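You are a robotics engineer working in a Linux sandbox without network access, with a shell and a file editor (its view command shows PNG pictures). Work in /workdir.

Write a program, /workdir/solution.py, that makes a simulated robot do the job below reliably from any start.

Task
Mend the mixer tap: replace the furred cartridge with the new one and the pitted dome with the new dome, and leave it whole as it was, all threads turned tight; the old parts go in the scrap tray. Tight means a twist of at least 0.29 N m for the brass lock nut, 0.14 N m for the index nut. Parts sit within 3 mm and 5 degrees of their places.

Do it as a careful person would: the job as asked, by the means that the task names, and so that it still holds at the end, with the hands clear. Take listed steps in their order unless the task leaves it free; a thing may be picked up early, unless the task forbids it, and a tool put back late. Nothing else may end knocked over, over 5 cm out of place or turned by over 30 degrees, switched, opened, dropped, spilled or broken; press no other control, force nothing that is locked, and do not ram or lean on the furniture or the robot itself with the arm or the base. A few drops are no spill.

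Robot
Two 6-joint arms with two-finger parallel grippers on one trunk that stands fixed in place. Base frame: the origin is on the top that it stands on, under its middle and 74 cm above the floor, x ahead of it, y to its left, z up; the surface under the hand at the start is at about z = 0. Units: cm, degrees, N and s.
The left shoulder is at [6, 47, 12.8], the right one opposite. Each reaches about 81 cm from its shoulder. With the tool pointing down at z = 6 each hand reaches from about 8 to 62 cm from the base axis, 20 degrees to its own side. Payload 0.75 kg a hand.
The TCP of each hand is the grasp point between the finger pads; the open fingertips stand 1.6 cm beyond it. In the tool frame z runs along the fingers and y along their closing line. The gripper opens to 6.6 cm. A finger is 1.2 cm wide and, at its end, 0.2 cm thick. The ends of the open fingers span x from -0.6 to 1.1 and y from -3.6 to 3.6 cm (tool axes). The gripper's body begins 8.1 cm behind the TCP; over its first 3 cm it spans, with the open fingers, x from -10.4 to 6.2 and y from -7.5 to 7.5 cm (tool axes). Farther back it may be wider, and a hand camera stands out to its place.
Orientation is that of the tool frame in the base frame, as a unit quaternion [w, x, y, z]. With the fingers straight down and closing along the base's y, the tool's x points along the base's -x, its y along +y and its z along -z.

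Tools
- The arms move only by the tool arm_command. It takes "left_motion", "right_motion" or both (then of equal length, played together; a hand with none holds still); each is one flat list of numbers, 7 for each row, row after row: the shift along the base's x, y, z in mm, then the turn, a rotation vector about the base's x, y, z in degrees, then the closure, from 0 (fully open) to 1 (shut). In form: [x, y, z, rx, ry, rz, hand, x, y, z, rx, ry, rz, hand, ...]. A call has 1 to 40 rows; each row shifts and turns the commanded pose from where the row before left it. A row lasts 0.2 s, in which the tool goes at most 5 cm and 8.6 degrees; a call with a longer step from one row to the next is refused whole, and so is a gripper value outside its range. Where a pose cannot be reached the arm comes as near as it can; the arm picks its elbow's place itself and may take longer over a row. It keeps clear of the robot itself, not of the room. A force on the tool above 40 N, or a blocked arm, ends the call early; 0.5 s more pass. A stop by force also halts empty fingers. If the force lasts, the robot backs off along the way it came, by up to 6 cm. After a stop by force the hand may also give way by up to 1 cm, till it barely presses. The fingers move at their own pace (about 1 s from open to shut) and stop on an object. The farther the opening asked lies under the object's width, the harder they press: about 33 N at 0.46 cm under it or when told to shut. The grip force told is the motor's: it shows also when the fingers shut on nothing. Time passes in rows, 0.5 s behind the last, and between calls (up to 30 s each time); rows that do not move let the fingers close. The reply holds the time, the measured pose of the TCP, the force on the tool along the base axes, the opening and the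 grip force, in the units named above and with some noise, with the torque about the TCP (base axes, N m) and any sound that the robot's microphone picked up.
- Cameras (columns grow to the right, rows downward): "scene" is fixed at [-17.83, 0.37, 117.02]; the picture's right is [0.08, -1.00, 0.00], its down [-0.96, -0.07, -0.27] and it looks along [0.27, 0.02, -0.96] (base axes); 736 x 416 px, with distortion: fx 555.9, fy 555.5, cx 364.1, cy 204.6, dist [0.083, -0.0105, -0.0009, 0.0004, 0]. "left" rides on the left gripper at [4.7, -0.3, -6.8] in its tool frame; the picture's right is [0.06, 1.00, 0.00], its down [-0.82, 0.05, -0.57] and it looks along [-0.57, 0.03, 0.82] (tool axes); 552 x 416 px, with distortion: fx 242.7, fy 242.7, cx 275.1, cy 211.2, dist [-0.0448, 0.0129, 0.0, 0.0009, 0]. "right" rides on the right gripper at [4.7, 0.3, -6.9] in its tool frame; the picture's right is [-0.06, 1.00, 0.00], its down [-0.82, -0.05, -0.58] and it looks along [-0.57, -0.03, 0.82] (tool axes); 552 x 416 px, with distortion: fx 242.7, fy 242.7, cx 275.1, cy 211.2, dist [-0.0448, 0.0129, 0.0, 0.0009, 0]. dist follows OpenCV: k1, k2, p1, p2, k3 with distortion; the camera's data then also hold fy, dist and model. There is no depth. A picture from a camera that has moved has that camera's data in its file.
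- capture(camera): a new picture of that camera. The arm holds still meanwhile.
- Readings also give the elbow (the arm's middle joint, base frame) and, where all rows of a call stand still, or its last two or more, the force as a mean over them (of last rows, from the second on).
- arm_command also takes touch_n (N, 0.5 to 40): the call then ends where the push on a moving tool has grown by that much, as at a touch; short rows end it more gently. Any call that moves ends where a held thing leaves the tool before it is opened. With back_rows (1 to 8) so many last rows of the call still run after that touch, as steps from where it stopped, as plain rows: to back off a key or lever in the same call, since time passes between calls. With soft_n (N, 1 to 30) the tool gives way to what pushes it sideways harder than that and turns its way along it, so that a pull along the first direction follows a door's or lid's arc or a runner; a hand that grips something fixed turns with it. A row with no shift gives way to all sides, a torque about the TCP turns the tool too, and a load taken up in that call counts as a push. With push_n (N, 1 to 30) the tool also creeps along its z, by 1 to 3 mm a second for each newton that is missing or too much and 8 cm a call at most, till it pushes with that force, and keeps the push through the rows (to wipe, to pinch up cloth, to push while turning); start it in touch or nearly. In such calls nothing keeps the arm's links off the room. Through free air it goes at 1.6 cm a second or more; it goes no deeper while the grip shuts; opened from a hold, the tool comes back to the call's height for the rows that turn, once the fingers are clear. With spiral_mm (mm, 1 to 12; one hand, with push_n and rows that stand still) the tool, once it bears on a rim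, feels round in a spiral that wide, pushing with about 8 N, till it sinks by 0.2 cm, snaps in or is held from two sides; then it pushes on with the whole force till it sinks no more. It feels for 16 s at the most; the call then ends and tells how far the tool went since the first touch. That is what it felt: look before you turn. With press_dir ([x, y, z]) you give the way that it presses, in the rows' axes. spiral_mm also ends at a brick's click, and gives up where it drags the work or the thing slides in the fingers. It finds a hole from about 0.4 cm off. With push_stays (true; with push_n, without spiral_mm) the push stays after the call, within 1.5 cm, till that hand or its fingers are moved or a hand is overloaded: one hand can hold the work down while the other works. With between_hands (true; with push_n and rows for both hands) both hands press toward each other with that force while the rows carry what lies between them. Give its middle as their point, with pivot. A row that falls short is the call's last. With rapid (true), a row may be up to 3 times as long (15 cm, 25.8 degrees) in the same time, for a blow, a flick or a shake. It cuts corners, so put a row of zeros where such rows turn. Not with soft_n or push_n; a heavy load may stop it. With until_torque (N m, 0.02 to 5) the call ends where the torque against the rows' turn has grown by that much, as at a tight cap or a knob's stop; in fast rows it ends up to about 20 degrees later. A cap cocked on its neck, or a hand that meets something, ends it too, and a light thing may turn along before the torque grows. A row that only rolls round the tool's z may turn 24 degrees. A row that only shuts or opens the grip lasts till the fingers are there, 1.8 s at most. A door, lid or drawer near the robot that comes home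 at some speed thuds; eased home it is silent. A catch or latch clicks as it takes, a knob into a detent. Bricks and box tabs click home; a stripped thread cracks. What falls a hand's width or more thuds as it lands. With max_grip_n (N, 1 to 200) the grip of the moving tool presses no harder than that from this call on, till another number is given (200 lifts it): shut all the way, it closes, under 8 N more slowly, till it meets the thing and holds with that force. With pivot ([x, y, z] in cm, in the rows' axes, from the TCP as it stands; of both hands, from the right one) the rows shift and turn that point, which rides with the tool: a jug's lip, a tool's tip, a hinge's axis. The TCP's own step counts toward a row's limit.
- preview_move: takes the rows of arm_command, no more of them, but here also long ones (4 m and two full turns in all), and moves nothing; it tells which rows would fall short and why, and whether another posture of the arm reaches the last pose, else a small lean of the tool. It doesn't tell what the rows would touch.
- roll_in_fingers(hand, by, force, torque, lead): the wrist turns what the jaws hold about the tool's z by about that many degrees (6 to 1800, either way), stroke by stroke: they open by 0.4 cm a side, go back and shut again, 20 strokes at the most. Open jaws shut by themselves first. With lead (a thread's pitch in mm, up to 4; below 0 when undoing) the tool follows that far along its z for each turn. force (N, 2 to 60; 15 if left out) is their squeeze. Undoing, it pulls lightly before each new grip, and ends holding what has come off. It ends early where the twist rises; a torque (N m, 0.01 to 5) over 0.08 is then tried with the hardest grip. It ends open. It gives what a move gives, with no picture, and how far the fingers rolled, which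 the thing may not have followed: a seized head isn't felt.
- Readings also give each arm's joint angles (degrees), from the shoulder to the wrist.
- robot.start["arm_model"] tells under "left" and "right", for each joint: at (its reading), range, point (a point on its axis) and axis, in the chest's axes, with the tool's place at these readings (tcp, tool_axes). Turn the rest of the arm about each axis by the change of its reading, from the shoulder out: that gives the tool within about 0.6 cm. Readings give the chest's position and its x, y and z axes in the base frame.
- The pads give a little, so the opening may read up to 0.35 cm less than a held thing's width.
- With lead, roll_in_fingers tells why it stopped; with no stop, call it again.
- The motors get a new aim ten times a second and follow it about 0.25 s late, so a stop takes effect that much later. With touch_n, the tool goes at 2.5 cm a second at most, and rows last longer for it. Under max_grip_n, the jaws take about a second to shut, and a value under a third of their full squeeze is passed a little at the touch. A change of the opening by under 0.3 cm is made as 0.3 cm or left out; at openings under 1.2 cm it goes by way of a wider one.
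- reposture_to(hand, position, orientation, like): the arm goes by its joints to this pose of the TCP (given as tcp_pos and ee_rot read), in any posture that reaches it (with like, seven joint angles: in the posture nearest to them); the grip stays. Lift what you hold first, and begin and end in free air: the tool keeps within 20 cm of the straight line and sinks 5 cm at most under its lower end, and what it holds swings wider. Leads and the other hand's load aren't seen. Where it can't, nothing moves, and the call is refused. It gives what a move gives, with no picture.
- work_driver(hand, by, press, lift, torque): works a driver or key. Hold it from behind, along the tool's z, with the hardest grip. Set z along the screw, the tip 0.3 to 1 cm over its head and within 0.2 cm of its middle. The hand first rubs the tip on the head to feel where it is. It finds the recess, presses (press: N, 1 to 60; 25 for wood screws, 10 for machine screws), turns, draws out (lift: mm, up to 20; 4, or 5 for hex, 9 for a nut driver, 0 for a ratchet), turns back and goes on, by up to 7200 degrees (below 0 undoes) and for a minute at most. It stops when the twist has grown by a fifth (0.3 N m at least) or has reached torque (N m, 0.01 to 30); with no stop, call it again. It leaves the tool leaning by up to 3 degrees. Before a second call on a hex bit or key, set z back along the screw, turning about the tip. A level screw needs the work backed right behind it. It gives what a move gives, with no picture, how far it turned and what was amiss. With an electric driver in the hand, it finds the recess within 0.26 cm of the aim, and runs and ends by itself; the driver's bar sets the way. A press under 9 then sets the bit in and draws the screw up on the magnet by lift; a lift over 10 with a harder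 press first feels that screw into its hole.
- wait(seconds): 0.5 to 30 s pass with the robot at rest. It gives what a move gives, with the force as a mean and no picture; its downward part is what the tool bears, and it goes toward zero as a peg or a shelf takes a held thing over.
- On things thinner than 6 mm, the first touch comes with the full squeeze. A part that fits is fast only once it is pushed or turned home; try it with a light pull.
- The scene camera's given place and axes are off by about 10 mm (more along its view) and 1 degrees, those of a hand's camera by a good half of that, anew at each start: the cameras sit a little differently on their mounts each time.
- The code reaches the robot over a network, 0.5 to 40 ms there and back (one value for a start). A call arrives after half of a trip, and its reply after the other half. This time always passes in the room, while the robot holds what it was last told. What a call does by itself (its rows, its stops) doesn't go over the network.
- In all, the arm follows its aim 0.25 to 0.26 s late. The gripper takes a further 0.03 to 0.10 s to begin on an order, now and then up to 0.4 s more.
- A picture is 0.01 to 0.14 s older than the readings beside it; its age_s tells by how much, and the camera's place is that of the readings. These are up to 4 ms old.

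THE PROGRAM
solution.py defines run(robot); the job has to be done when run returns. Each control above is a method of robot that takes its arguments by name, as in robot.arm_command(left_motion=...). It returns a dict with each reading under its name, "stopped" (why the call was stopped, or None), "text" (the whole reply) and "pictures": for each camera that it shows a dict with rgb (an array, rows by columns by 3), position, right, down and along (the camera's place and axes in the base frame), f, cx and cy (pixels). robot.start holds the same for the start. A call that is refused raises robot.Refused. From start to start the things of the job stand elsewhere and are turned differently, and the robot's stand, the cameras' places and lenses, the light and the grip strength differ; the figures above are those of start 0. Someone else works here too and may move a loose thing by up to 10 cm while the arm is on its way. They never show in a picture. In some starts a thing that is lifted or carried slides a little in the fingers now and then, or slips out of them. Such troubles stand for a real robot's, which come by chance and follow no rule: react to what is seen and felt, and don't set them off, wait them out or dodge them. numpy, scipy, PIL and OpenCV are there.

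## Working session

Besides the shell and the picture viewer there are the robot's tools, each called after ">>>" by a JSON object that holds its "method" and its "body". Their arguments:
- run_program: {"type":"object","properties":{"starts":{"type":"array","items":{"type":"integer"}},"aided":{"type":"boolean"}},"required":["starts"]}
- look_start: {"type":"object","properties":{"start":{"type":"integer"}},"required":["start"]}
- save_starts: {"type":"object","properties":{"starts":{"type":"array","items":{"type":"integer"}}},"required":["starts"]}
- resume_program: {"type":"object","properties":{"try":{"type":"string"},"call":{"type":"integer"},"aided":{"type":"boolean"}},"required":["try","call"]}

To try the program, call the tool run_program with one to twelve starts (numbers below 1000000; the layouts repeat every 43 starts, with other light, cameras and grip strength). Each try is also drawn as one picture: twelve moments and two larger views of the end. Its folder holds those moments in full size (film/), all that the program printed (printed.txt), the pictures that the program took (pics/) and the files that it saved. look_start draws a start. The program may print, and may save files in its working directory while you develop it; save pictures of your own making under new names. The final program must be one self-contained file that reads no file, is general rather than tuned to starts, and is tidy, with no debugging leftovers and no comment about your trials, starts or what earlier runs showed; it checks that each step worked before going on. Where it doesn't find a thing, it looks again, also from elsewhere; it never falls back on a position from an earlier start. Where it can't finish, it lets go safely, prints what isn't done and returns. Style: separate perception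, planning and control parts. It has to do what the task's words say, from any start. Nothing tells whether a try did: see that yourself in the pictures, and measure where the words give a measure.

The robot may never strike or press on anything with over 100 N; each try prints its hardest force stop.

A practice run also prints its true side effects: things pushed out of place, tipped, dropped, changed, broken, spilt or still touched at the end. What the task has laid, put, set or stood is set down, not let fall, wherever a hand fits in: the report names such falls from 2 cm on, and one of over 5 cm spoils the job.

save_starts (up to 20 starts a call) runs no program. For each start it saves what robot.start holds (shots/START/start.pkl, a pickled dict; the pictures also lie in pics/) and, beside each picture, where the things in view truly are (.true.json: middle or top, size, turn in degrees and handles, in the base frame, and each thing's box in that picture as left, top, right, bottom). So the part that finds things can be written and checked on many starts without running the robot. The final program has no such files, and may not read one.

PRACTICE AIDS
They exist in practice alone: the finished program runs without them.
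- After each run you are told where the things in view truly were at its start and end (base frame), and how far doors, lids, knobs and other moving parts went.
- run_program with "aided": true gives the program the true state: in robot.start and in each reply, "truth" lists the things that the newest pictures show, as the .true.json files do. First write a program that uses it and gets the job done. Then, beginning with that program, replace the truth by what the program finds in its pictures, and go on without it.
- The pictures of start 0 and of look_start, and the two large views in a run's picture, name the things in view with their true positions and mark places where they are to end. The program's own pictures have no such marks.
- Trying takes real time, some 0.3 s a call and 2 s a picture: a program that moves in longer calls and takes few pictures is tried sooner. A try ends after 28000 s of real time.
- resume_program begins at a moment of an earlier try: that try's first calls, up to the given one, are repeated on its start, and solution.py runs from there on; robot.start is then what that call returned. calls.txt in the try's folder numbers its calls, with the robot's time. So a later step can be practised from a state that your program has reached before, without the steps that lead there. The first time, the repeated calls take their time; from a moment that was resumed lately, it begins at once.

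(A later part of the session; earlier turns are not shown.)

>>> {"method": "run_program", "body": {"starts": [410,414,415,416,417,418,419,420,421,422,423,424], "aided": true}}

```text
start 410: the program ran to its end; ended at 1866 s after 1506 calls; force stops 0; side effects: none; picture: runs/084_start410/film.png
truly, at the start (base frame, cm): new cartridge middle [29.8, -6.6, 5.0], turned -49.0 degrees; new dome middle [13.4, 13.9, 2.2], turned 172.0 degrees; tap lever middle [17.3, 3.0, 19.0], turned -150.0 degrees; index nut middle [19.0, 0.0, 20.5], turned -150.0 degrees; pitted dome middle [19.0, 0.0, 15.1], turned -150.0 degrees; mixer scrap top [26.6, -19.9, 0.4], turned -115.0 degrees; tap leaflet middle [43.9, 36.0, 13.3], turned -109.0 degrees; scrap tray middle [26.6, -19.9, 1.3], turned -115.0 degrees
truly, at the end (base frame, cm): new cartridge middle [19.0, 0.0, 15.6], turned -64.0 degrees; new dome middle [19.0, 0.1, 15.1], turned -173.0 degrees; brass lock nut middle [19.0, 0.0, 14.6], turned 61.0 degrees; tap lever middle [17.2, 2.9, 19.0], turned -149.0 degrees; index nut middle [19.0, 0.0, 20.5], turned -156.0 degrees; furred cartridge middle [25.2, -15.2, 5.4], turned -166.0 degrees; pitted dome middle [27.6, -22.3, 2.6], turned 12.0 degrees; mixer scrap top [26.7, -19.7, 0.4], turned -115.0 degrees; tap leaflet middle [43.9, 36.0, 13.3], turned -109.0 degrees; easing oil cap middle [61.0, -58.0, 15.2], turned -103.0 degrees; tap grease lid middle [59.0, -45.0, 4.2], turned -86.0 degrees; easing oil can middle [61.0, -58.0, 8.0], turned -103.0 degrees
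The part left the fingers; trying again.
The part left the fingers; trying again.
The lock nut is tightened to about 0.49 N m.
The part left the fingers; trying again.
The index nut is tightened to about 0.28 N m.
The tap is mended.

start 414: the program ran to its end; ended at 1639 s after 1371 calls; force stops 0; side effects: flush float big was pushed out of place; picture: runs/084_start414/film.png
truly, at the start (base frame, cm): new cartridge middle [9.4, -1.5, 5.0], turned -40.0 degrees; new dome middle [35.0, -2.3, 2.2], turned -8.0 degrees; tap lever middle [17.3, -2.0, 19.0], turned -150.0 degrees; index nut middle [19.0, -5.0, 20.5], turned -150.0 degrees; pitted dome middle [19.0, -5.0, 15.1], turned -150.0 degrees; mixer scrap top [21.9, -27.0, 0.4], turned -120.0 degrees; scrap tray middle [21.9, -27.0, 1.3], turned -120.0 degrees; tap leaflet middle [49.7, 26.3, 13.3], turned -91.0 degrees; large float middle [0.0, -29.0, 1.3], turned -79.0 degrees
truly, at the end (base frame, cm): new dome middle [19.0, -5.1, 15.1], turned 67.0 degrees; tap lever middle [17.3, -2.1, 19.0], turned -150.0 degrees; index nut middle [19.0, -5.0, 20.5], turned -64.0 degrees; furred cartridge middle [20.7, -22.8, 5.4], turned -165.0 degrees; pitted dome middle [22.8, -30.0, 2.6], turned 149.0 degrees; mixer scrap top [22.0, -27.0, 0.4], turned -120.0 degrees; tap leaflet middle [49.7, 26.3, 13.3], turned -91.0 degrees; easing oil cap middle [61.0, -63.0, 15.2], turned -103.0 degrees; scrap tray middle [22.0, -27.0, 1.3], turned -120.0 degrees; tap grease lid middle [59.0, -50.0, 4.2], turned -86.0 degrees
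The part left the fingers; trying again.
The part left the fingers; trying again.
The lock nut is tightened to about 0.57 N m.
The index nut is not where it was; trying again.
The index nut is tightened to about 0.23 N m.
The tap is mended.

start 415: the program ran to its end; ended at 2240 s after 1727 calls; force stops 0; side effects: none; picture: runs/084_start415/film.png
truly, at the start (base frame, cm): new cartridge middle [10.8, 5.9, 5.0], turned -105.0 degrees; new dome middle [13.1, -10.2, 2.2], turned -142.0 degrees; tap lever middle [22.3, 3.0, 19.0], turned -150.0 degrees; index nut middle [24.0, 0.0, 20.5], turned -150.0 degrees; pitted dome middle [24.0, 0.0, 15.1], turned -150.0 degrees; mixer scrap top [36.7, -24.3, 0.4], turned -64.0 degrees; tap leaflet middle [46.2, 30.4, 13.3], turned -82.0 degrees; scrap tray middle [36.7, -24.3, 1.3], turned -64.0 degrees; large float middle [5.0, -24.0, 1.3], turned -79.0 degrees
truly, at the end (base frame, cm): new dome middle [23.9, -0.1, 15.1], turned -71.0 degrees; tap lever middle [22.4, 3.0, 19.0], turned -151.0 degrees; index nut middle [24.0, 0.0, 20.5], turned -167.0 degrees; furred cartridge middle [32.6, -22.8, 5.4], turned -147.0 degrees; pitted dome middle [39.4, -25.3, 2.6], turned 40.0 degrees; mixer scrap top [36.8, -24.4, 0.4], turned -64.0 degrees; tap leaflet middle [46.2, 30.4, 13.3], turned -82.0 degrees; scrap tray middle [36.8, -24.4, 1.3], turned -64.0 degrees; easing oil cap middle [66.0, -58.0, 15.2], turned -103.0 degrees
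The part left the fingers; trying again.
The part left the fingers; trying again.
The part left the fingers; trying again.
Something is in the way of the fingers at the new cartridge; trying again.
The lock nut is tightened to about 0.61 N m.
The part left the fingers; trying again.
The index nut is tightened to about 0.26 N m.
The tap is mended.

start 416: the program ran to its end; ended at 4469 s after 2319 calls; force stops 0; side effects: mixer nut on the floor; picture: runs/084_start416/film.png
truly, at the start (base frame, cm): new cartridge middle [9.2, 4.0, 5.0], turned -66.0 degrees; new dome middle [28.1, -11.6, 2.2], turned 166.0 degrees; tap lever middle [17.3, 3.0, 19.0], turned -150.0 degrees; index nut middle [19.0, 0.0, 20.5], turned -150.0 degrees; pitted dome middle [19.0, 0.0, 15.1], turned -150.0 degrees; mixer scrap top [14.0, -26.3, 0.4], turned -114.0 degrees; scrap tray middle [14.0, -26.3, 1.3], turned -114.0 degrees; tap leaflet middle [51.3, 29.3, 13.3], turned -101.0 degrees; large float middle [0.0, -24.0, 1.3], turned -79.0 degrees
truly, at the end (base frame, cm): new cartridge middle [9.2, 4.0, 5.0], turned -66.0 degrees; new dome middle [28.1, -11.6, 2.2], turned 166.0 degrees; tap lever middle [34.5, -27.9, 1.7], turned 87.0 degrees; index nut middle [39.2, -17.8, 0.8], turned -87.0 degrees; furred cartridge middle [19.0, 0.0, 15.6], turned -150.0 degrees; pitted dome middle [15.2, -29.1, 2.6], turned -104.0 degrees; mixer scrap top [14.0, -26.3, 0.4], turned -114.0 degrees; large float middle [0.0, -24.0, 1.3], turned -79.0 degrees; scrap tray middle [14.0, -26.3, 1.3], turned -114.0 degrees; tap leaflet middle [51.3, 29.3, 13.3], turned -101.0 degrees; small float middle [-8.0, -60.0, 1.1], turned -7.0 degrees
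The part left the fingers; trying again.
The part left the fingers; trying again.
A pose is out of reach; trying again.
A pose is out of reach; trying again.
A pose is out of reach; trying again.
A pose is out of reach; trying again.
A pose is out of reach; trying again.
Stopped: a pose is out of reach. Not done: taking off the lock nut, scrapping the furred cartridge, fitting the new cartridge, tightening the lock nut, fitting the new dome, fitting the lever, tightening the index nut, checking the scrap tray.
In bringing the hand clear: a pose is out of reach.

start 417: the program ran to its end; ended at 2642 s after 1799 calls; force stops 0; side effects: mixer lever was dropped, not set down; mixer nut was dropped, not set down; mixer worn was dropped, not set down; picture: runs/084_start417/film.png
truly, at the start (base frame, cm): new cartridge middle [19.9, -14.3, 5.0], turned 93.0 degrees; new dome middle [5.6, -13.8, 2.2], turned 48.0 degrees; tap lever middle [22.3, -2.0, 19.0], turned -150.0 degrees; index nut middle [24.0, -5.0, 20.5], turned -150.0 degrees; pitted dome middle [24.0, -5.0, 15.1], turned -150.0 degrees; mixer scrap top [37.9, -22.0, 0.4], turned 127.0 degrees; tap leaflet middle [39.1, 26.1, 13.3], turned -89.0 degrees; scrap tray middle [37.9, -22.0, 1.3], turned 127.0 degrees; large float middle [5.0, -29.0, 1.3], turned -79.0 degrees
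truly, at the end (base frame, cm): new cartridge middle [24.0, -5.0, 15.6], turned 105.0 degrees; new dome middle [24.0, -5.0, 15.1], turned 45.0 degrees; tap lever middle [27.9, -24.2, 1.2], turned 40.0 degrees; index nut middle [21.2, -27.5, 0.8], turned -73.0 degrees; furred cartridge middle [33.1, -21.7, 5.4], turned -108.0 degrees; pitted dome middle [40.4, -22.7, 2.6], turned -130.0 degrees; mixer scrap top [37.5, -22.1, 0.4], turned 129.0 degrees; tap leaflet middle [39.1, 26.1, 13.3], turned -89.0 degrees; scrap tray middle [37.5, -22.1, 1.3], turned 129.0 degrees; easing oil cap middle [66.0, -63.0, 15.2], turned -103.0 degrees
The part left the fingers; trying again.
The part left the fingers; trying again.
The lever has fallen over and can't be stood up; trying again.
The lever has fallen over and can't be stood up; trying again.
The lever has fallen over and can't be stood up; trying again.
The lever has fallen over and can't be stood up; trying again.
The lever has fallen over and can't be stood up; trying again.
A pose is out of reach; trying again.
A pose is out of reach; trying again.
The part left the fingers; trying again.
The part left the fingers; trying again.
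The lock nut is tightened to about 0.50 N m.
There is no room to put the lever down; trying again.
There is no room to put the lever down; trying again.
There is no room to put the lever down; trying again.
There is no room to put the lever down; trying again.
There is no room to put the lever down; trying again.
There is no room to put the lever down; trying again.
Stopped: there is no room to put the lever down. Not done: fitting the lever, tightening the index nut, checking the scrap tray.
In bringing the hand clear: there is no room to put the lever down.

start 418: the program ran to its end; ended at 6220 s after 3377 calls; force stops 0; side effects: none; picture: runs/084_start418/film.png
truly, at the start (base frame, cm): new cartridge middle [9.6, -2.8, 5.0], turned -43.0 degrees; new dome middle [19.6, -4.3, 2.2], turned 163.0 degrees; tap lever middle [27.3, -2.0, 19.0], turned -150.0 degrees; index nut middle [29.0, -5.0, 20.5], turned -150.0 degrees; pitted dome middle [29.0, -5.0, 15.1], turned -150.0 degrees; mixer scrap top [38.2, -35.4, 0.4], turned -96.0 degrees; scrap tray middle [38.2, -35.4, 1.3], turned -96.0 degrees; large float middle [10.0, -29.0, 1.3], turned -79.0 degrees; tap leaflet middle [55.2, 26.4, 13.3], turned -77.0 degrees
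truly, at the end (base frame, cm): new cartridge middle [29.0, -5.0, 15.6], turned 1.0 degrees; new dome middle [29.1, -5.0, 15.1], turned 26.0 degrees; tap lever middle [33.4, -26.4, 1.7], turned -125.0 degrees; index nut middle [14.1, -15.3, 0.8], turned -58.0 degrees; furred cartridge middle [35.6, -32.1, 5.4], turned 145.0 degrees; pitted dome middle [40.2, -37.9, 2.6], turned -83.0 degrees; mixer scrap top [38.2, -36.5, 0.4], turned -94.0 degrees; scrap tray middle [38.2, -36.5, 1.3], turned -94.0 degrees; tap leaflet middle [55.2, 26.4, 13.3], turned -77.0 degrees; large float middle [10.0, -29.0, 1.3], turned -79.0 degrees
The part left the fingers; trying again.
The part left the fingers; trying again.
The lock nut is tightened to about 0.57 N m.
The part left the fingers; trying again.
A pose is out of reach; trying again.
The part left the fingers; trying again.
The lever has fallen over and can't be stood up; trying again.
The lever has fallen over and can't be stood up; trying again.
The lever has fallen over and can't be stood up; trying again.
The lever is not to be seen; trying again.
The lever is not to be seen; trying again.
Stopped: the lever is not to be seen. Not done: fitting the lever, tightening the index nut, checking the scrap tray.

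start 419: the program ran to its end; ended at 4925 s after 2723 calls; force stops 0; side effects: mixer pitted was dropped, not set down; picture: runs/084_start419/film.png
truly, at the start (base frame, cm): new cartridge middle [12.9, -15.0, 5.0], turned 57.0 degrees; new dome middle [39.5, -14.5, 2.2], turned -138.0 degrees; tap lever middle [27.3, -2.0, 19.0], turned -150.0 degrees; index nut middle [29.0, -5.0, 20.5], turned -150.0 degrees; pitted dome middle [29.0, -5.0, 15.1], turned -150.0 degrees; mixer scrap top [32.1, -29.8, 0.4], turned -36.0 degrees; tap leaflet middle [50.1, 35.8, 13.3], turned -85.0 degrees; scrap tray middle [32.1, -29.8, 1.3], turned -36.0 degrees; large float middle [10.0, -29.0, 1.3], turned -79.0 degrees
truly, at the end (base frame, cm): new cartridge middle [12.9, -15.0, 5.0], turned 57.0 degrees; new dome middle [42.6, -14.5, 2.2], turned -107.0 degrees; brass lock nut middle [29.0, -5.0, 14.6], turned -150.0 degrees; tap lever middle [46.5, -44.5, 1.7], turned 56.0 degrees; index nut middle [49.5, -33.5, 0.8], turned 68.0 degrees; furred cartridge middle [29.0, -5.0, 15.6], turned -150.0 degrees; pitted dome middle [-4.9, -35.4, 2.7], turned -65.0 degrees; mixer scrap top [32.4, -29.8, 0.4], turned -35.0 degrees; large float middle [7.6, -27.9, 1.3], turned -92.0 degrees; tap leaflet middle [50.1, 35.8, 13.3], turned -85.0 degrees; small float middle [2.0, -65.0, 1.1], turned -7.0 degrees; scrap tray middle [32.4, -29.8, 1.3], turned -35.0 degrees
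The part left the fingers; trying again.
The part left the fingers; trying again.
The pitted dome is not to be seen; trying again.
The pitted dome is not to be seen; trying again.
A pose is out of reach; trying again.
The pitted dome is not to be seen; trying again.
A pose is out of reach; trying again.
Stopped: a pose is out of reach. Not done: scrapping the pitted dome, taking off the lock nut, scrapping the furred cartridge, fitting the new cartridge, tightening the lock nut, fitting the new dome, fitting the lever, tightening the index nut, checking the scrap tray.
In bringing the hand clear: a pose is out of reach.

start 420: the program ran to its end; ended at 10035 s after 4390 calls; force stops 0; side effects: none; picture: runs/084_start420/film.png
truly, at the start (base frame, cm): new cartridge middle [20.1, -14.3, 5.0], turned -107.0 degrees; new dome middle [14.8, -2.4, 2.2], turned 89.0 degrees; tap lever middle [22.3, 3.0, 19.0], turned -150.0 degrees; index nut middle [24.0, 0.0, 20.5], turned -150.0 degrees; pitted dome middle [24.0, 0.0, 15.1], turned -150.0 degrees; mixer scrap top [22.2, -29.2, 0.4], turned -56.0 degrees; tap leaflet middle [49.1, 38.3, 13.3], turned -83.0 degrees; scrap tray middle [22.2, -29.2, 1.3], turned -56.0 degrees; large float middle [5.0, -24.0, 1.3], turned -79.0 degrees
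truly, at the end (base frame, cm): new cartridge middle [32.9, -30.8, 2.6], turned -9.0 degrees; new dome middle [14.8, -2.4, 2.2], turned 89.0 degrees; tap lever middle [31.5, -28.3, 1.2], turned -143.0 degrees; index nut middle [35.9, -15.1, 0.8], turned -100.0 degrees; furred cartridge middle [24.0, 0.0, 15.6], turned -150.0 degrees; pitted dome middle [24.0, 0.0, 15.1], turned -150.0 degrees; mixer scrap top [21.1, -29.9, 0.4], turned -57.0 degrees; tap leaflet middle [49.1, 38.3, 13.3], turned -83.0 degrees; scrap tray middle [21.1, -29.9, 1.3], turned -57.0 degrees; easing oil cap middle [66.0, -58.0, 15.2], turned -103.0 degrees
The part left the fingers; trying again.
The part left the fingers; trying again.
The part left the fingers; trying again.
The lever has fallen over and can't be stood up; trying again.
The part left the fingers; trying again.
The new cartridge has fallen over and can't be stood up; trying again.
The new cartridge has fallen over and can't be stood up; trying again.
The new cartridge has fallen over and can't be stood up; trying again.
The new cartridge has fallen over and can't be stood up; trying again.
The new cartridge has fallen over and can't be stood up; trying again.
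The lever has fallen over and can't be stood up; trying again.
The new cartridge has fallen over and can't be stood up; trying again.
The new cartridge has fallen over and can't be stood up; trying again.
The new cartridge has fallen over and can't be stood up; trying again.
The new cartridge has fallen over and can't be stood up; trying again.
The new cartridge has fallen over and can't be stood up; trying again.
The new cartridge has fallen over and can't be stood up; trying again.
Something is in the way of the fingers at the lever; trying again.
The new cartridge has fallen over and can't be stood up; trying again.
The new cartridge has fallen over and can't be stood up; trying again.
The new cartridge has fallen over and can't be stood up; trying again.
The new cartridge has fallen over and can't be stood up; trying again.
The new cartridge has fallen over and can't be stood up; trying again.
The new cartridge has fallen over and can't be stood up; trying again.
The lever has fallen over and can't be stood up; trying again.
The new cartridge has fallen over and can't be stood up; trying again.
The new cartridge has fallen over and can't be stood up; trying again.
The new cartridge has fallen over and can't be stood up; trying again.
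The new cartridge has fallen over and can't be stood up; trying again.
The new cartridge has fallen over and can't be stood up; trying again.
The new cartridge has fallen over and can't be stood up; trying again.
The lever has fallen over and can't be stood up; trying again.
Stopped: something is in the way of the fingers at the lever. Not done: taking off the lever, scrapping the pitted dome, taking off the lock nut, scrapping the furred cartridge, fitting the new cartridge, tightening the lock nut, fitting the new dome, fitting the lever, tightening the index nut, checking the scrap tray.

start 421: the program ran to its end; ended at 5240 s after 3259 calls; force stops 0; side effects: mixer lever was dropped, not set down; mixer nut was dropped, not set down; mixer cartridge was dropped, not set down; picture: runs/084_start421/film.png
truly, at the start (base frame, cm): new cartridge middle [15.1, -21.8, 5.0], turned 60.0 degrees; new dome middle [13.3, -6.6, 2.2], turned -19.0 degrees; tap lever middle [22.3, 3.0, 19.0], turned -150.0 degrees; index nut middle [24.0, 0.0, 20.5], turned -150.0 degrees; pitted dome middle [24.0, 0.0, 15.1], turned -150.0 degrees; mixer scrap top [35.2, -21.5, 0.4], turned 68.0 degrees; tap leaflet middle [38.8, 43.9, 13.3], turned -71.0 degrees; scrap tray middle [35.2, -21.5, 1.3], turned 68.0 degrees; large float middle [5.0, -24.0, 1.3], turned -79.0 degrees
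truly, at the end (base frame, cm): new cartridge middle [24.0, 0.0, 15.6], turned 169.0 degrees; new dome middle [-14.0, -27.1, 2.2], turned 28.0 degrees; brass lock nut middle [24.0, 0.0, 14.7], turned 130.0 degrees; tap lever middle [50.3, -27.7, 1.7], turned 152.0 degrees; index nut middle [29.8, -36.2, 0.8], turned 125.0 degrees; furred cartridge middle [33.6, -17.2, 5.4], turned -164.0 degrees; pitted dome middle [36.4, -24.2, 2.6], turned 166.0 degrees; mixer scrap top [35.2, -21.5, 0.4], turned 68.0 degrees; tap leaflet middle [38.8, 43.9, 13.3], turned -71.0 degrees
The part left the fingers; trying again.
The part left the fingers; trying again.
The part left the fingers; trying again.
The part left the fingers; trying again.
A pose is out of reach; trying again.
A pose is out of reach; trying again.
A pose is out of reach; trying again.
A pose is out of reach; trying again.
A pose is out of reach; trying again.
A pose is out of reach; trying again.
The lock nut is tightened to about 0.53 N m.
A pose is out of reach; trying again.
A pose is out of reach; trying again.
A pose is out of reach; trying again.
A pose is out of reach; trying again.
A pose is out of reach; trying again.
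A pose is out of reach; trying again.
Stopped: a pose is out of reach. Not done: fitting the new dome, fitting the lever, tightening the index nut, checking the scrap tray.
In bringing the hand clear: a pose is out of reach.

start 422: the program ran to its end; ended at 1246 s after 832 calls; force stops 0; side effects: mixer worn was dropped, not set down; picture: runs/084_start422/film.png
truly, at the start (base frame, cm): new cartridge middle [43.5, -6.0, 5.0], turned -169.0 degrees; new dome middle [30.3, -14.8, 2.2], turned 140.0 degrees; tap lever middle [22.3, 3.0, 19.0], turned -150.0 degrees; index nut middle [24.0, 0.0, 20.5], turned -150.0 degrees; pitted dome middle [24.0, 0.0, 15.1], turned -150.0 degrees; mixer scrap top [24.8, -31.8, 0.4], turned -78.0 degrees; tap leaflet middle [42.6, 42.7, 13.3], turned -79.0 degrees; scrap tray middle [24.8, -31.8, 1.3], turned -78.0 degrees; large float middle [5.0, -24.0, 1.3], turned -79.0 degrees
truly, at the end (base frame, cm): new cartridge middle [43.5, -6.0, 5.0], turned -169.0 degrees; new dome middle [30.3, -14.8, 2.2], turned 140.0 degrees; brass lock nut middle [16.7, -18.0, 1.7], turned -172.0 degrees; tap lever middle [45.2, -21.3, 1.7], turned 85.0 degrees; index nut middle [9.7, -11.5, 0.8], turned -47.0 degrees; furred cartridge middle [11.8, -33.0, 1.8], turned -93.0 degrees; pitted dome middle [23.5, -34.1, 2.6], turned -165.0 degrees; mixer scrap top [24.8, -31.7, 0.4], turned -78.0 degrees; tap leaflet middle [42.6, 42.7, 13.3], turned -79.0 degrees; scrap tray middle [24.8, -31.7, 1.3], turned -78.0 degrees; easing oil cap middle [66.0, -58.0, 15.2], turned -103.0 degrees
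The part left the fingers; trying again.
Something is in the way of the fingers at the furred cartridge; trying again.
Something is in the way of the fingers at the furred cartridge; trying again.
Something is in the way of the fingers at the furred cartridge; trying again.
Something is in the way of the fingers at the furred cartridge; trying again.
Something is in the way of the fingers at the furred cartridge; trying again.
Stopped: something is in the way of the fingers at the furred cartridge. Not done: scrapping the furred cartridge, fitting the new cartridge, tightening the lock nut, fitting the new dome, fitting the lever, tightening the index nut, checking the scrap tray.

start 423: the program ran to its end; ended at 7317 s after 3275 calls; force stops 0; side effects: flush float big was pushed out of place; picture: runs/084_start423/film.png
truly, at the start (base frame, cm): new cartridge middle [24.1, -12.5, 5.0], turned -162.0 degrees; new dome middle [41.9, -0.7, 2.2], turned -167.0 degrees; tap lever middle [17.3, 3.0, 19.0], turned -150.0 degrees; index nut middle [19.0, 0.0, 20.5], turned -150.0 degrees; pitted dome middle [19.0, 0.0, 15.1], turned -150.0 degrees; mixer scrap top [13.2, -26.3, 0.4], turned -76.0 degrees; tap leaflet middle [40.1, 38.6, 13.3], turned -103.0 degrees; scrap tray middle [13.2, -26.3, 1.3], turned -76.0 degrees; tap grease lid middle [59.0, -45.0, 4.2], turned -86.0 degrees
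truly, at the end (base frame, cm): new cartridge middle [31.2, -22.6, 5.0], turned -50.0 degrees; new dome middle [41.9, -0.7, 2.2], turned -167.0 degrees; tap lever middle [-6.6, -20.9, 1.7], turned -50.0 degrees; index nut middle [36.3, -13.6, 0.8], turned -92.0 degrees; furred cartridge middle [19.0, 0.0, 15.6], turned -150.0 degrees; pitted dome middle [19.0, 0.0, 15.1], turned -150.0 degrees; mixer scrap top [13.6, -28.0, 0.4], turned -73.0 degrees; tap leaflet middle [40.1, 38.6, 13.3], turned -103.0 degrees; easing oil cap middle [61.0, -58.0, 15.2], turned -103.0 degrees; tap grease lid middle [59.0, -45.0, 4.2], turned -86.0 degrees; scrap tray middle [13.6, -28.0, 1.3], turned -73.0 degrees; easing oil can middle [61.0, -58.0, 8.0], turned -103.0 degrees; tap grease tub middle [59.0, -45.0, 2.4], turned -86.0 degrees
The part left the fingers; trying again.
The part left the fingers; trying again.
The fingers don't hold the lever; trying again.
The fingers can't get at the lever; trying again.
The fingers can't get at the lever; trying again.
The fingers can't get at the lever; trying again.
The fingers can't get at the lever; trying again.
Stopped: the fingers can't get at the lever. Not done: taking off the lever, scrapping the pitted dome, taking off the lock nut, scrapping the furred cartridge, fitting the new cartridge, tightening the lock nut, fitting the new dome, fitting the lever, tightening the index nut, checking the scrap tray.

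start 424: the program ran to its end; ended at 2696 s after 1495 calls; force stops 0; side effects: mixer worn was dropped, not set down; picture: runs/084_start424/film.png
truly, at the start (base frame, cm): new cartridge middle [44.2, -7.3, 5.0], turned 99.0 degrees; new dome middle [18.5, -5.9, 2.2], turned 170.0 degrees; tap lever middle [27.3, -2.0, 19.0], turned -150.0 degrees; index nut middle [29.0, -5.0, 20.5], turned -150.0 degrees; pitted dome middle [29.0, -5.0, 15.1], turned -150.0 degrees; mixer scrap top [24.6, -38.3, 0.4], turned -90.0 degrees; scrap tray middle [24.6, -38.3, 1.3], turned -90.0 degrees; large float middle [10.0, -29.0, 1.3], turned -79.0 degrees; tap leaflet middle [60.8, 26.0, 13.3], turned -99.0 degrees
truly, at the end (base frame, cm): new cartridge middle [44.2, -7.3, 5.0], turned 99.0 degrees; new dome middle [18.5, -5.9, 2.2], turned 170.0 degrees; brass lock nut middle [15.4, -17.9, 1.7], turned -21.0 degrees; tap lever middle [44.7, -20.1, 1.7], turned 87.0 degrees; index nut middle [28.3, -23.0, 0.8], turned -88.0 degrees; furred cartridge middle [19.6, -47.6, 5.0], turned 152.0 degrees; pitted dome middle [22.5, -40.4, 2.6], turned 171.0 degrees; mixer scrap top [24.6, -38.3, 0.4], turned -90.0 degrees; small float middle [2.0, -65.0, 1.1], turned -7.0 degrees; large float middle [10.0, -29.0, 1.3], turned -79.0 degrees; scrap tray middle [24.6, -38.3, 1.3], turned -90.0 degrees; tap leaflet middle [60.8, 26.0, 13.3], turned -99.0 degrees
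The part left the fingers; trying again.
The part left the fingers; trying again.
The part left the fingers; trying again.
The hand came too near the mast; trying again.
The hand came too near the mast; trying again.
A pose is out of reach; trying again.
A pose is out of reach; trying again.
A pose is out of reach; trying again.
Stopped: a pose is out of reach. Not done: scrapping the furred cartridge, fitting the new cartridge, tightening the lock nut, fitting the new dome, fitting the lever, tightening the index nut, checking the scrap tray.
In bringing the hand clear: a pose is out of reach.
```

```bash
cd /workdir/runs; for s in 416 419 421 424; do echo == $s; grep "SLIP\|TROUBLE\|TEXT\|USE" 084_start$s/log.txt | grep -v "heard: [a-z]*'\]$" | head -22 | cut -c1-250; done
```

```text
== 416
 173   SLIP index nut [ 42.36 -26.11  22.44] from tap [ 23.46 -25.89]
 177   !! TROUBLE in park the part left the fingers p [ 42.39 -26.08  24.46] w 0.0
 438   SLIP lock nut [ 30.34 -47.68  22.4 ] from tap [ 11.44 -47.47]
 440   TEXT arm_command ['heard: thud, thud']
 442   !! TROUBLE in park the part left the fingers p [ 30.59 -47.63  25.42] w 0.0
 566      TEXT arm_command ["right hand out of reach, approached as far as the arm can: row 11 (row 11: the arm would meet the robot's body; short by 1.3 cm and 0.0 degrees)"]
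 735     USE left
 735     !! TROUBLE in locate a pose is out of reach p [  5.85 -30.41  23.82] w 3.99
 849      TEXT arm_command ["right hand out of reach, approached as far as the arm can: row 11 (row 11: the arm would meet the robot's body; short by 1.3 cm and 0.0 degrees)"]
1047     USE left
1047     !! TROUBLE in locate a pose is out of reach p [  5.85 -30.53  24.08] w 5.21
1083      TEXT arm_command ["right hand out of reach, approached as far as the arm can: row 11 (row 11: the arm would meet the robot's body; short by 0.6 cm and 0.0 degrees)"]
1149      TEXT arm_command ["right hand out of reach, approached as far as the arm can: row 11 (row 11: the arm would meet the robot's body; short by 1.2 cm and 0.0 degrees)"]
1357     USE left
1357     !! TROUBLE in locate a pose is out of reach p [  5.72 -30.52  24.17] w 6.4
1394      TEXT arm_command ["right hand out of reach, approached as far as the arm can: row 11 (row 11: the arm would meet the robot's body; short by 0.8 cm and 0.0 degrees)"]
1490      TEXT arm_command ["right hand out of reach, approached as far as the arm can: row 11 (row 11: the arm would meet the robot's body; short by 0.6 cm and 0.0 degrees)"]
1675     USE left
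1675     !! TROUBLE in locate a pose is out of reach p [  5.98 -30.56  24.03] w 6.4
1723      TEXT arm_command ["right hand out of reach, approached as far as the arm can: row 11 (row 11: the arm would meet the robot's body; short by 0.8 cm and 0.0 degrees)"]
1806      TEXT arm_command ["right hand out of reach, approached as far as the arm can: row 11 (row 11: the arm would meet the robot's body; short by 0.6 cm and 0.0 degrees)"]
2001     USE left
== 419
 180   SLIP index nut [ 38.63 -16.22  22.16] from tap [  9.77 -10.85]
 184   !! TROUBLE in park the part left the fingers p [ 38.65 -16.22  24.08] w 0.0
 397    SLIP pitted dome [ 22.81 -32.69  22.39] from tap [ -6.05 -27.32]
 401    !! TROUBLE in locate_tray the part left the fingers p [ 22.66 -32.86  25.42] w 0.0
 680   USE left
 902   !! TROUBLE in locate the pitted dome is not to be seen p [ -2.87 -16.58  20.45] w 6.6
 906  USE right
1190   USE left
1387   !! TROUBLE in locate the pitted dome is not to be seen p [ -2.8  -16.8   20.32] w 6.6
1390  USE right
1647   USE left
1647   !! TROUBLE in locate a pose is out of reach p [ -3.92 -32.55  10.36] w 4.0
1961   USE left
2148   !! TROUBLE in locate the pitted dome is not to be seen p [ -2.45 -15.71  20.74] w 6.6
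2151  USE right
2411   USE left
2411   !! TROUBLE in locate a pose is out of reach p [ -3.88 -32.35  10.62] w 5.2
2718   USE left
2718   !! TROUBLE in locate a pose is out of reach p [ -3.78 -32.62  10.52] w 6.4
== 421
 255   SLIP lever [30.47 -7.34 21.72] from tap [ 6.09 -6.85]
 259   !! TROUBLE in park the part left the fingers p [30.36 -7.32 23.67] w 0.0
 480    SLIP lock nut [ 39.03 -40.14  16.85] from tap [ 14.65 -39.65]
 484    !! TROUBLE in set_down the part left the fingers p [ 39.05 -40.13  19.34] w 0.0
 660    SLIP new cartridge [ 19.77 -11.15  15.41] from tap [ -4.61 -10.66]
 664    !! TROUBLE in lower_onto_tap the part left the fingers p [ 19.82 -10.92  20.72] w 0.0
 696    !! TROUBLE in stand_up the new cartridge has fallen over and can't be stood up p [ 20.26 -12.41  16.08] w 4.0
 718   SLIP new dome [  5.18 -17.86  21.27] from tap [-19.2  -17.37]
 722   !! TROUBLE in park the part left the fingers p [  6.11 -16.71  23.81] w 0.0
 883     USE left
 883     !! TROUBLE in locate a pose is out of reach p [ -9.26 -19.06  10.03] w 4.0
1051     USE left
1051     !! TROUBLE in locate a pose is out of reach p [ -9.16 -19.29  10.16] w 5.21
1202     USE left
1202     !! TROUBLE in locate a pose is out of reach p [ -8.96 -19.47  10.17] w 6.39
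1361     USE left
1361     !! TROUBLE in locate a pose is out of reach p [ -9.14 -19.36  10.17] w 6.39
1511     USE left
1511     !! TROUBLE in locate a pose is out of reach p [ -9.23 -19.03  10.4 ] w 6.39
1682     USE left
1682     !! TROUBLE in locate a pose is out of reach p [ -9.31 -19.3   10.26] w 6.39
2284     USE left
== 424
 288    SLIP pitted dome [ 18.64 -45.7   22.48] from tap [-10.18 -40.68]
 292    !! TROUBLE in locate_tray the part left the fingers p [ 18.64 -45.74  25.63] w 0.0
 906    SLIP lock nut [ 15.03 -18.07  22.43] from tap [-13.79 -13.05]
 910    !! TROUBLE in set_down the part left the fingers p [ 15.11 -18.01  26.38] w 0.0
1037    SLIP furred cartridge [ 19.08 -47.32  18.45] from tap [ -9.74 -42.3 ]
1041    !! TROUBLE in locate_tray the part left the fingers p [ 19.13 -47.28  23.83] w 0.0
1233    TEXT arm_command ["right hand out of reach, approached as far as the arm can: row 7 (row 7: the arm would meet the robot's body; short by 0.7 cm and 0.0 degrees)"]
1234    !! TROUBLE in grip the hand came too near the mast p [ 19.43 -48.52   9.5 ] w 5.1
1353    TEXT arm_command ["right hand out of reach, approached as far as the arm can: row 7 (row 7: the arm would meet the robot's body; short by 1.4 cm and 0.0 degrees)"]
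1354    !! TROUBLE in grip the hand came too near the mast p [ 19.26 -48.67   9.89] w 5.1
1464    TEXT arm_command ["right hand out of reach, approached as far as the arm can: row 20 (row 20: the arm would meet the robot's body; short by 0.4 cm and 7.0 degrees)"]
1479    TEXT arm_command ["right hand out of reach, approached as far as the arm can: row 18 (row 18: the arm would meet the robot's body; short by 0.4 cm and 5.0 degrees)"]
1483    TEXT arm_command ["right hand out of reach, approached as far as the arm can: row 9 (row 9: the arm would meet the robot's body; short by 0.3 cm and 5.0 degrees)"]
1484     !! TROUBLE in seek_standing a pose is out of reach p [  5.05 -52.99  20.9 ] w 6.29
1487   !! TROUBLE in locate_tray a pose is out of reach p [  5.11 -53.04  20.84] w 6.6
1489   !! TROUBLE in locate_tray a pose is out of reach p [  5.17 -53.09  20.79] w 6.6
1491   !! TROUBLE in locate_tray a pose is out of reach p [  5.17 -53.09  20.79] w 6.6
```

```bash
cd /workdir/dev && ls && wc -l p*.py && cat mk.sh && cat replay.py
```

```text
G
L
M
__pycache__
an_guard.py
an_guard2.py
an_mast.py
base.py
cam.py
dev.sh
e.py
e1.py
e2.py
e3.py
e34.py
e36.py
e39.py
e4.py
e40.py
e41.py
e42.py
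e43.py
e44.py
e45.py
e46.py
e47.py
e48.py
e49.py
e50.py
e51.py
e52.py
e53.py
e54.py
e55.py
e56.py
ed.py
fing.py
kin.py
lay.py
lib.py
lv.py
mk.sh
mont.py
p0_geometry.py
p1_see.py
p2_plan.py
p3_arm.py
p4_hand.py
p5_job.py
pic.sh
pv.py
pz.py
q.pkl
q.py
q2.py
replay.py
rl.py
see.py
study.py
summ.py
t1.py
t10.py
t11.py
t12.py
t13.py
t14.py
t15.py
t16.py
t17.py
t18.py
t2.py
t3.py
t4.py
t5.py
t6.py
t7.out
t7.py
t8.py
t9.py
t_l13.py
t_tall.py
t_tall2.py
t_tall3.py
tall.pkl
view
x_barred.py
x_dev.py
x_early.py
x_exp.py
x_gap.py
x_guard.py
x_left.py
x_mast.py
x_p.py
x_probe.py
x_probe_twist.py
x_q.py
x_run.py
x_settle.py
x_slip.py
   287 p0_geometry.py
   635 p1_see.py
   436 p2_plan.py
   255 p3_arm.py
   423 p4_hand.py
   466 p5_job.py
    18 pv.py
    14 pz.py
  2534 total
#!/bin/bash
cd /workdir/dev; cat "$@" > ../solution.py; python3 -m py_compile ../solution.py
import sys,pickle,glob,os,re
exec(''.join(open('/workdir/dev/'+f).read() for f in ['p0_geometry.py','p1_see.py','p2_plan.py','p3_arm.py','p4_hand.py','p5_job.py']))
np.set_printoptions(precision=2,suppress=True,linewidth=200)
P={p.name:p for p in [INDEX_NUT,LEVER,LOCK_NUT,OLD_DOME,NEW_DOME,OLD_CARTRIDGE,NEW_CARTRIDGE]}
class R: pass
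def load(run,upto=40):
    run='/workdir/runs/'+run; M=pickle.load(open(run+'/meta.pkl','rb')); r=R(); r.start=M['start']; job=Job(r); b=job.bench; h=job.right; model=h.model; model.errors=M['errors']
    pics=sorted([f for f in os.listdir(run+'/pics') if f.endswith('png') and not f.startswith('000_')],key=lambda f:int(f.split('_')[0]))
    V={m['pic']:m for m in M['meta'] if m['kind']=='view'}
    def view(n):
        m=V[n]; return View(cv2.imread(run+'/pics/'+pics[n-1])[...,::-1],(job.left if m['side']=='left' else h).model.lens,Pose(*m['cam']) if m['side']=='left' else model.camera(m['q']),m['covered'],m['q'])
    l=next(l for l in open(run+'/log.txt') if ' TAP ' in l); num=lambda s:np.array(s.replace(',',' ').split(),float)
    m=re.search(r'TAP \[(.*?)\]/(\S+).*lever (\S+) tray \[(.*?)\]/(\S+)',l)
    b.tap=standing(num(m[1]),float(m[2])); b.lever_heading=float(m[3]); b.tray=standing(num(m[4]),float(m[5]))
    for name,p in re.findall(r"\('([a-z ]+)', array\(\[(.*?)\]",l): b.loose[P[name]]=standing(num(p))
    for n in V:
        if n<=upto and V[n]['q'] is not None and Pose(*V[n]['cam']).p[2]>20: b.note(view(n))
        if n==20: b.find_easel()
    return job,view
```

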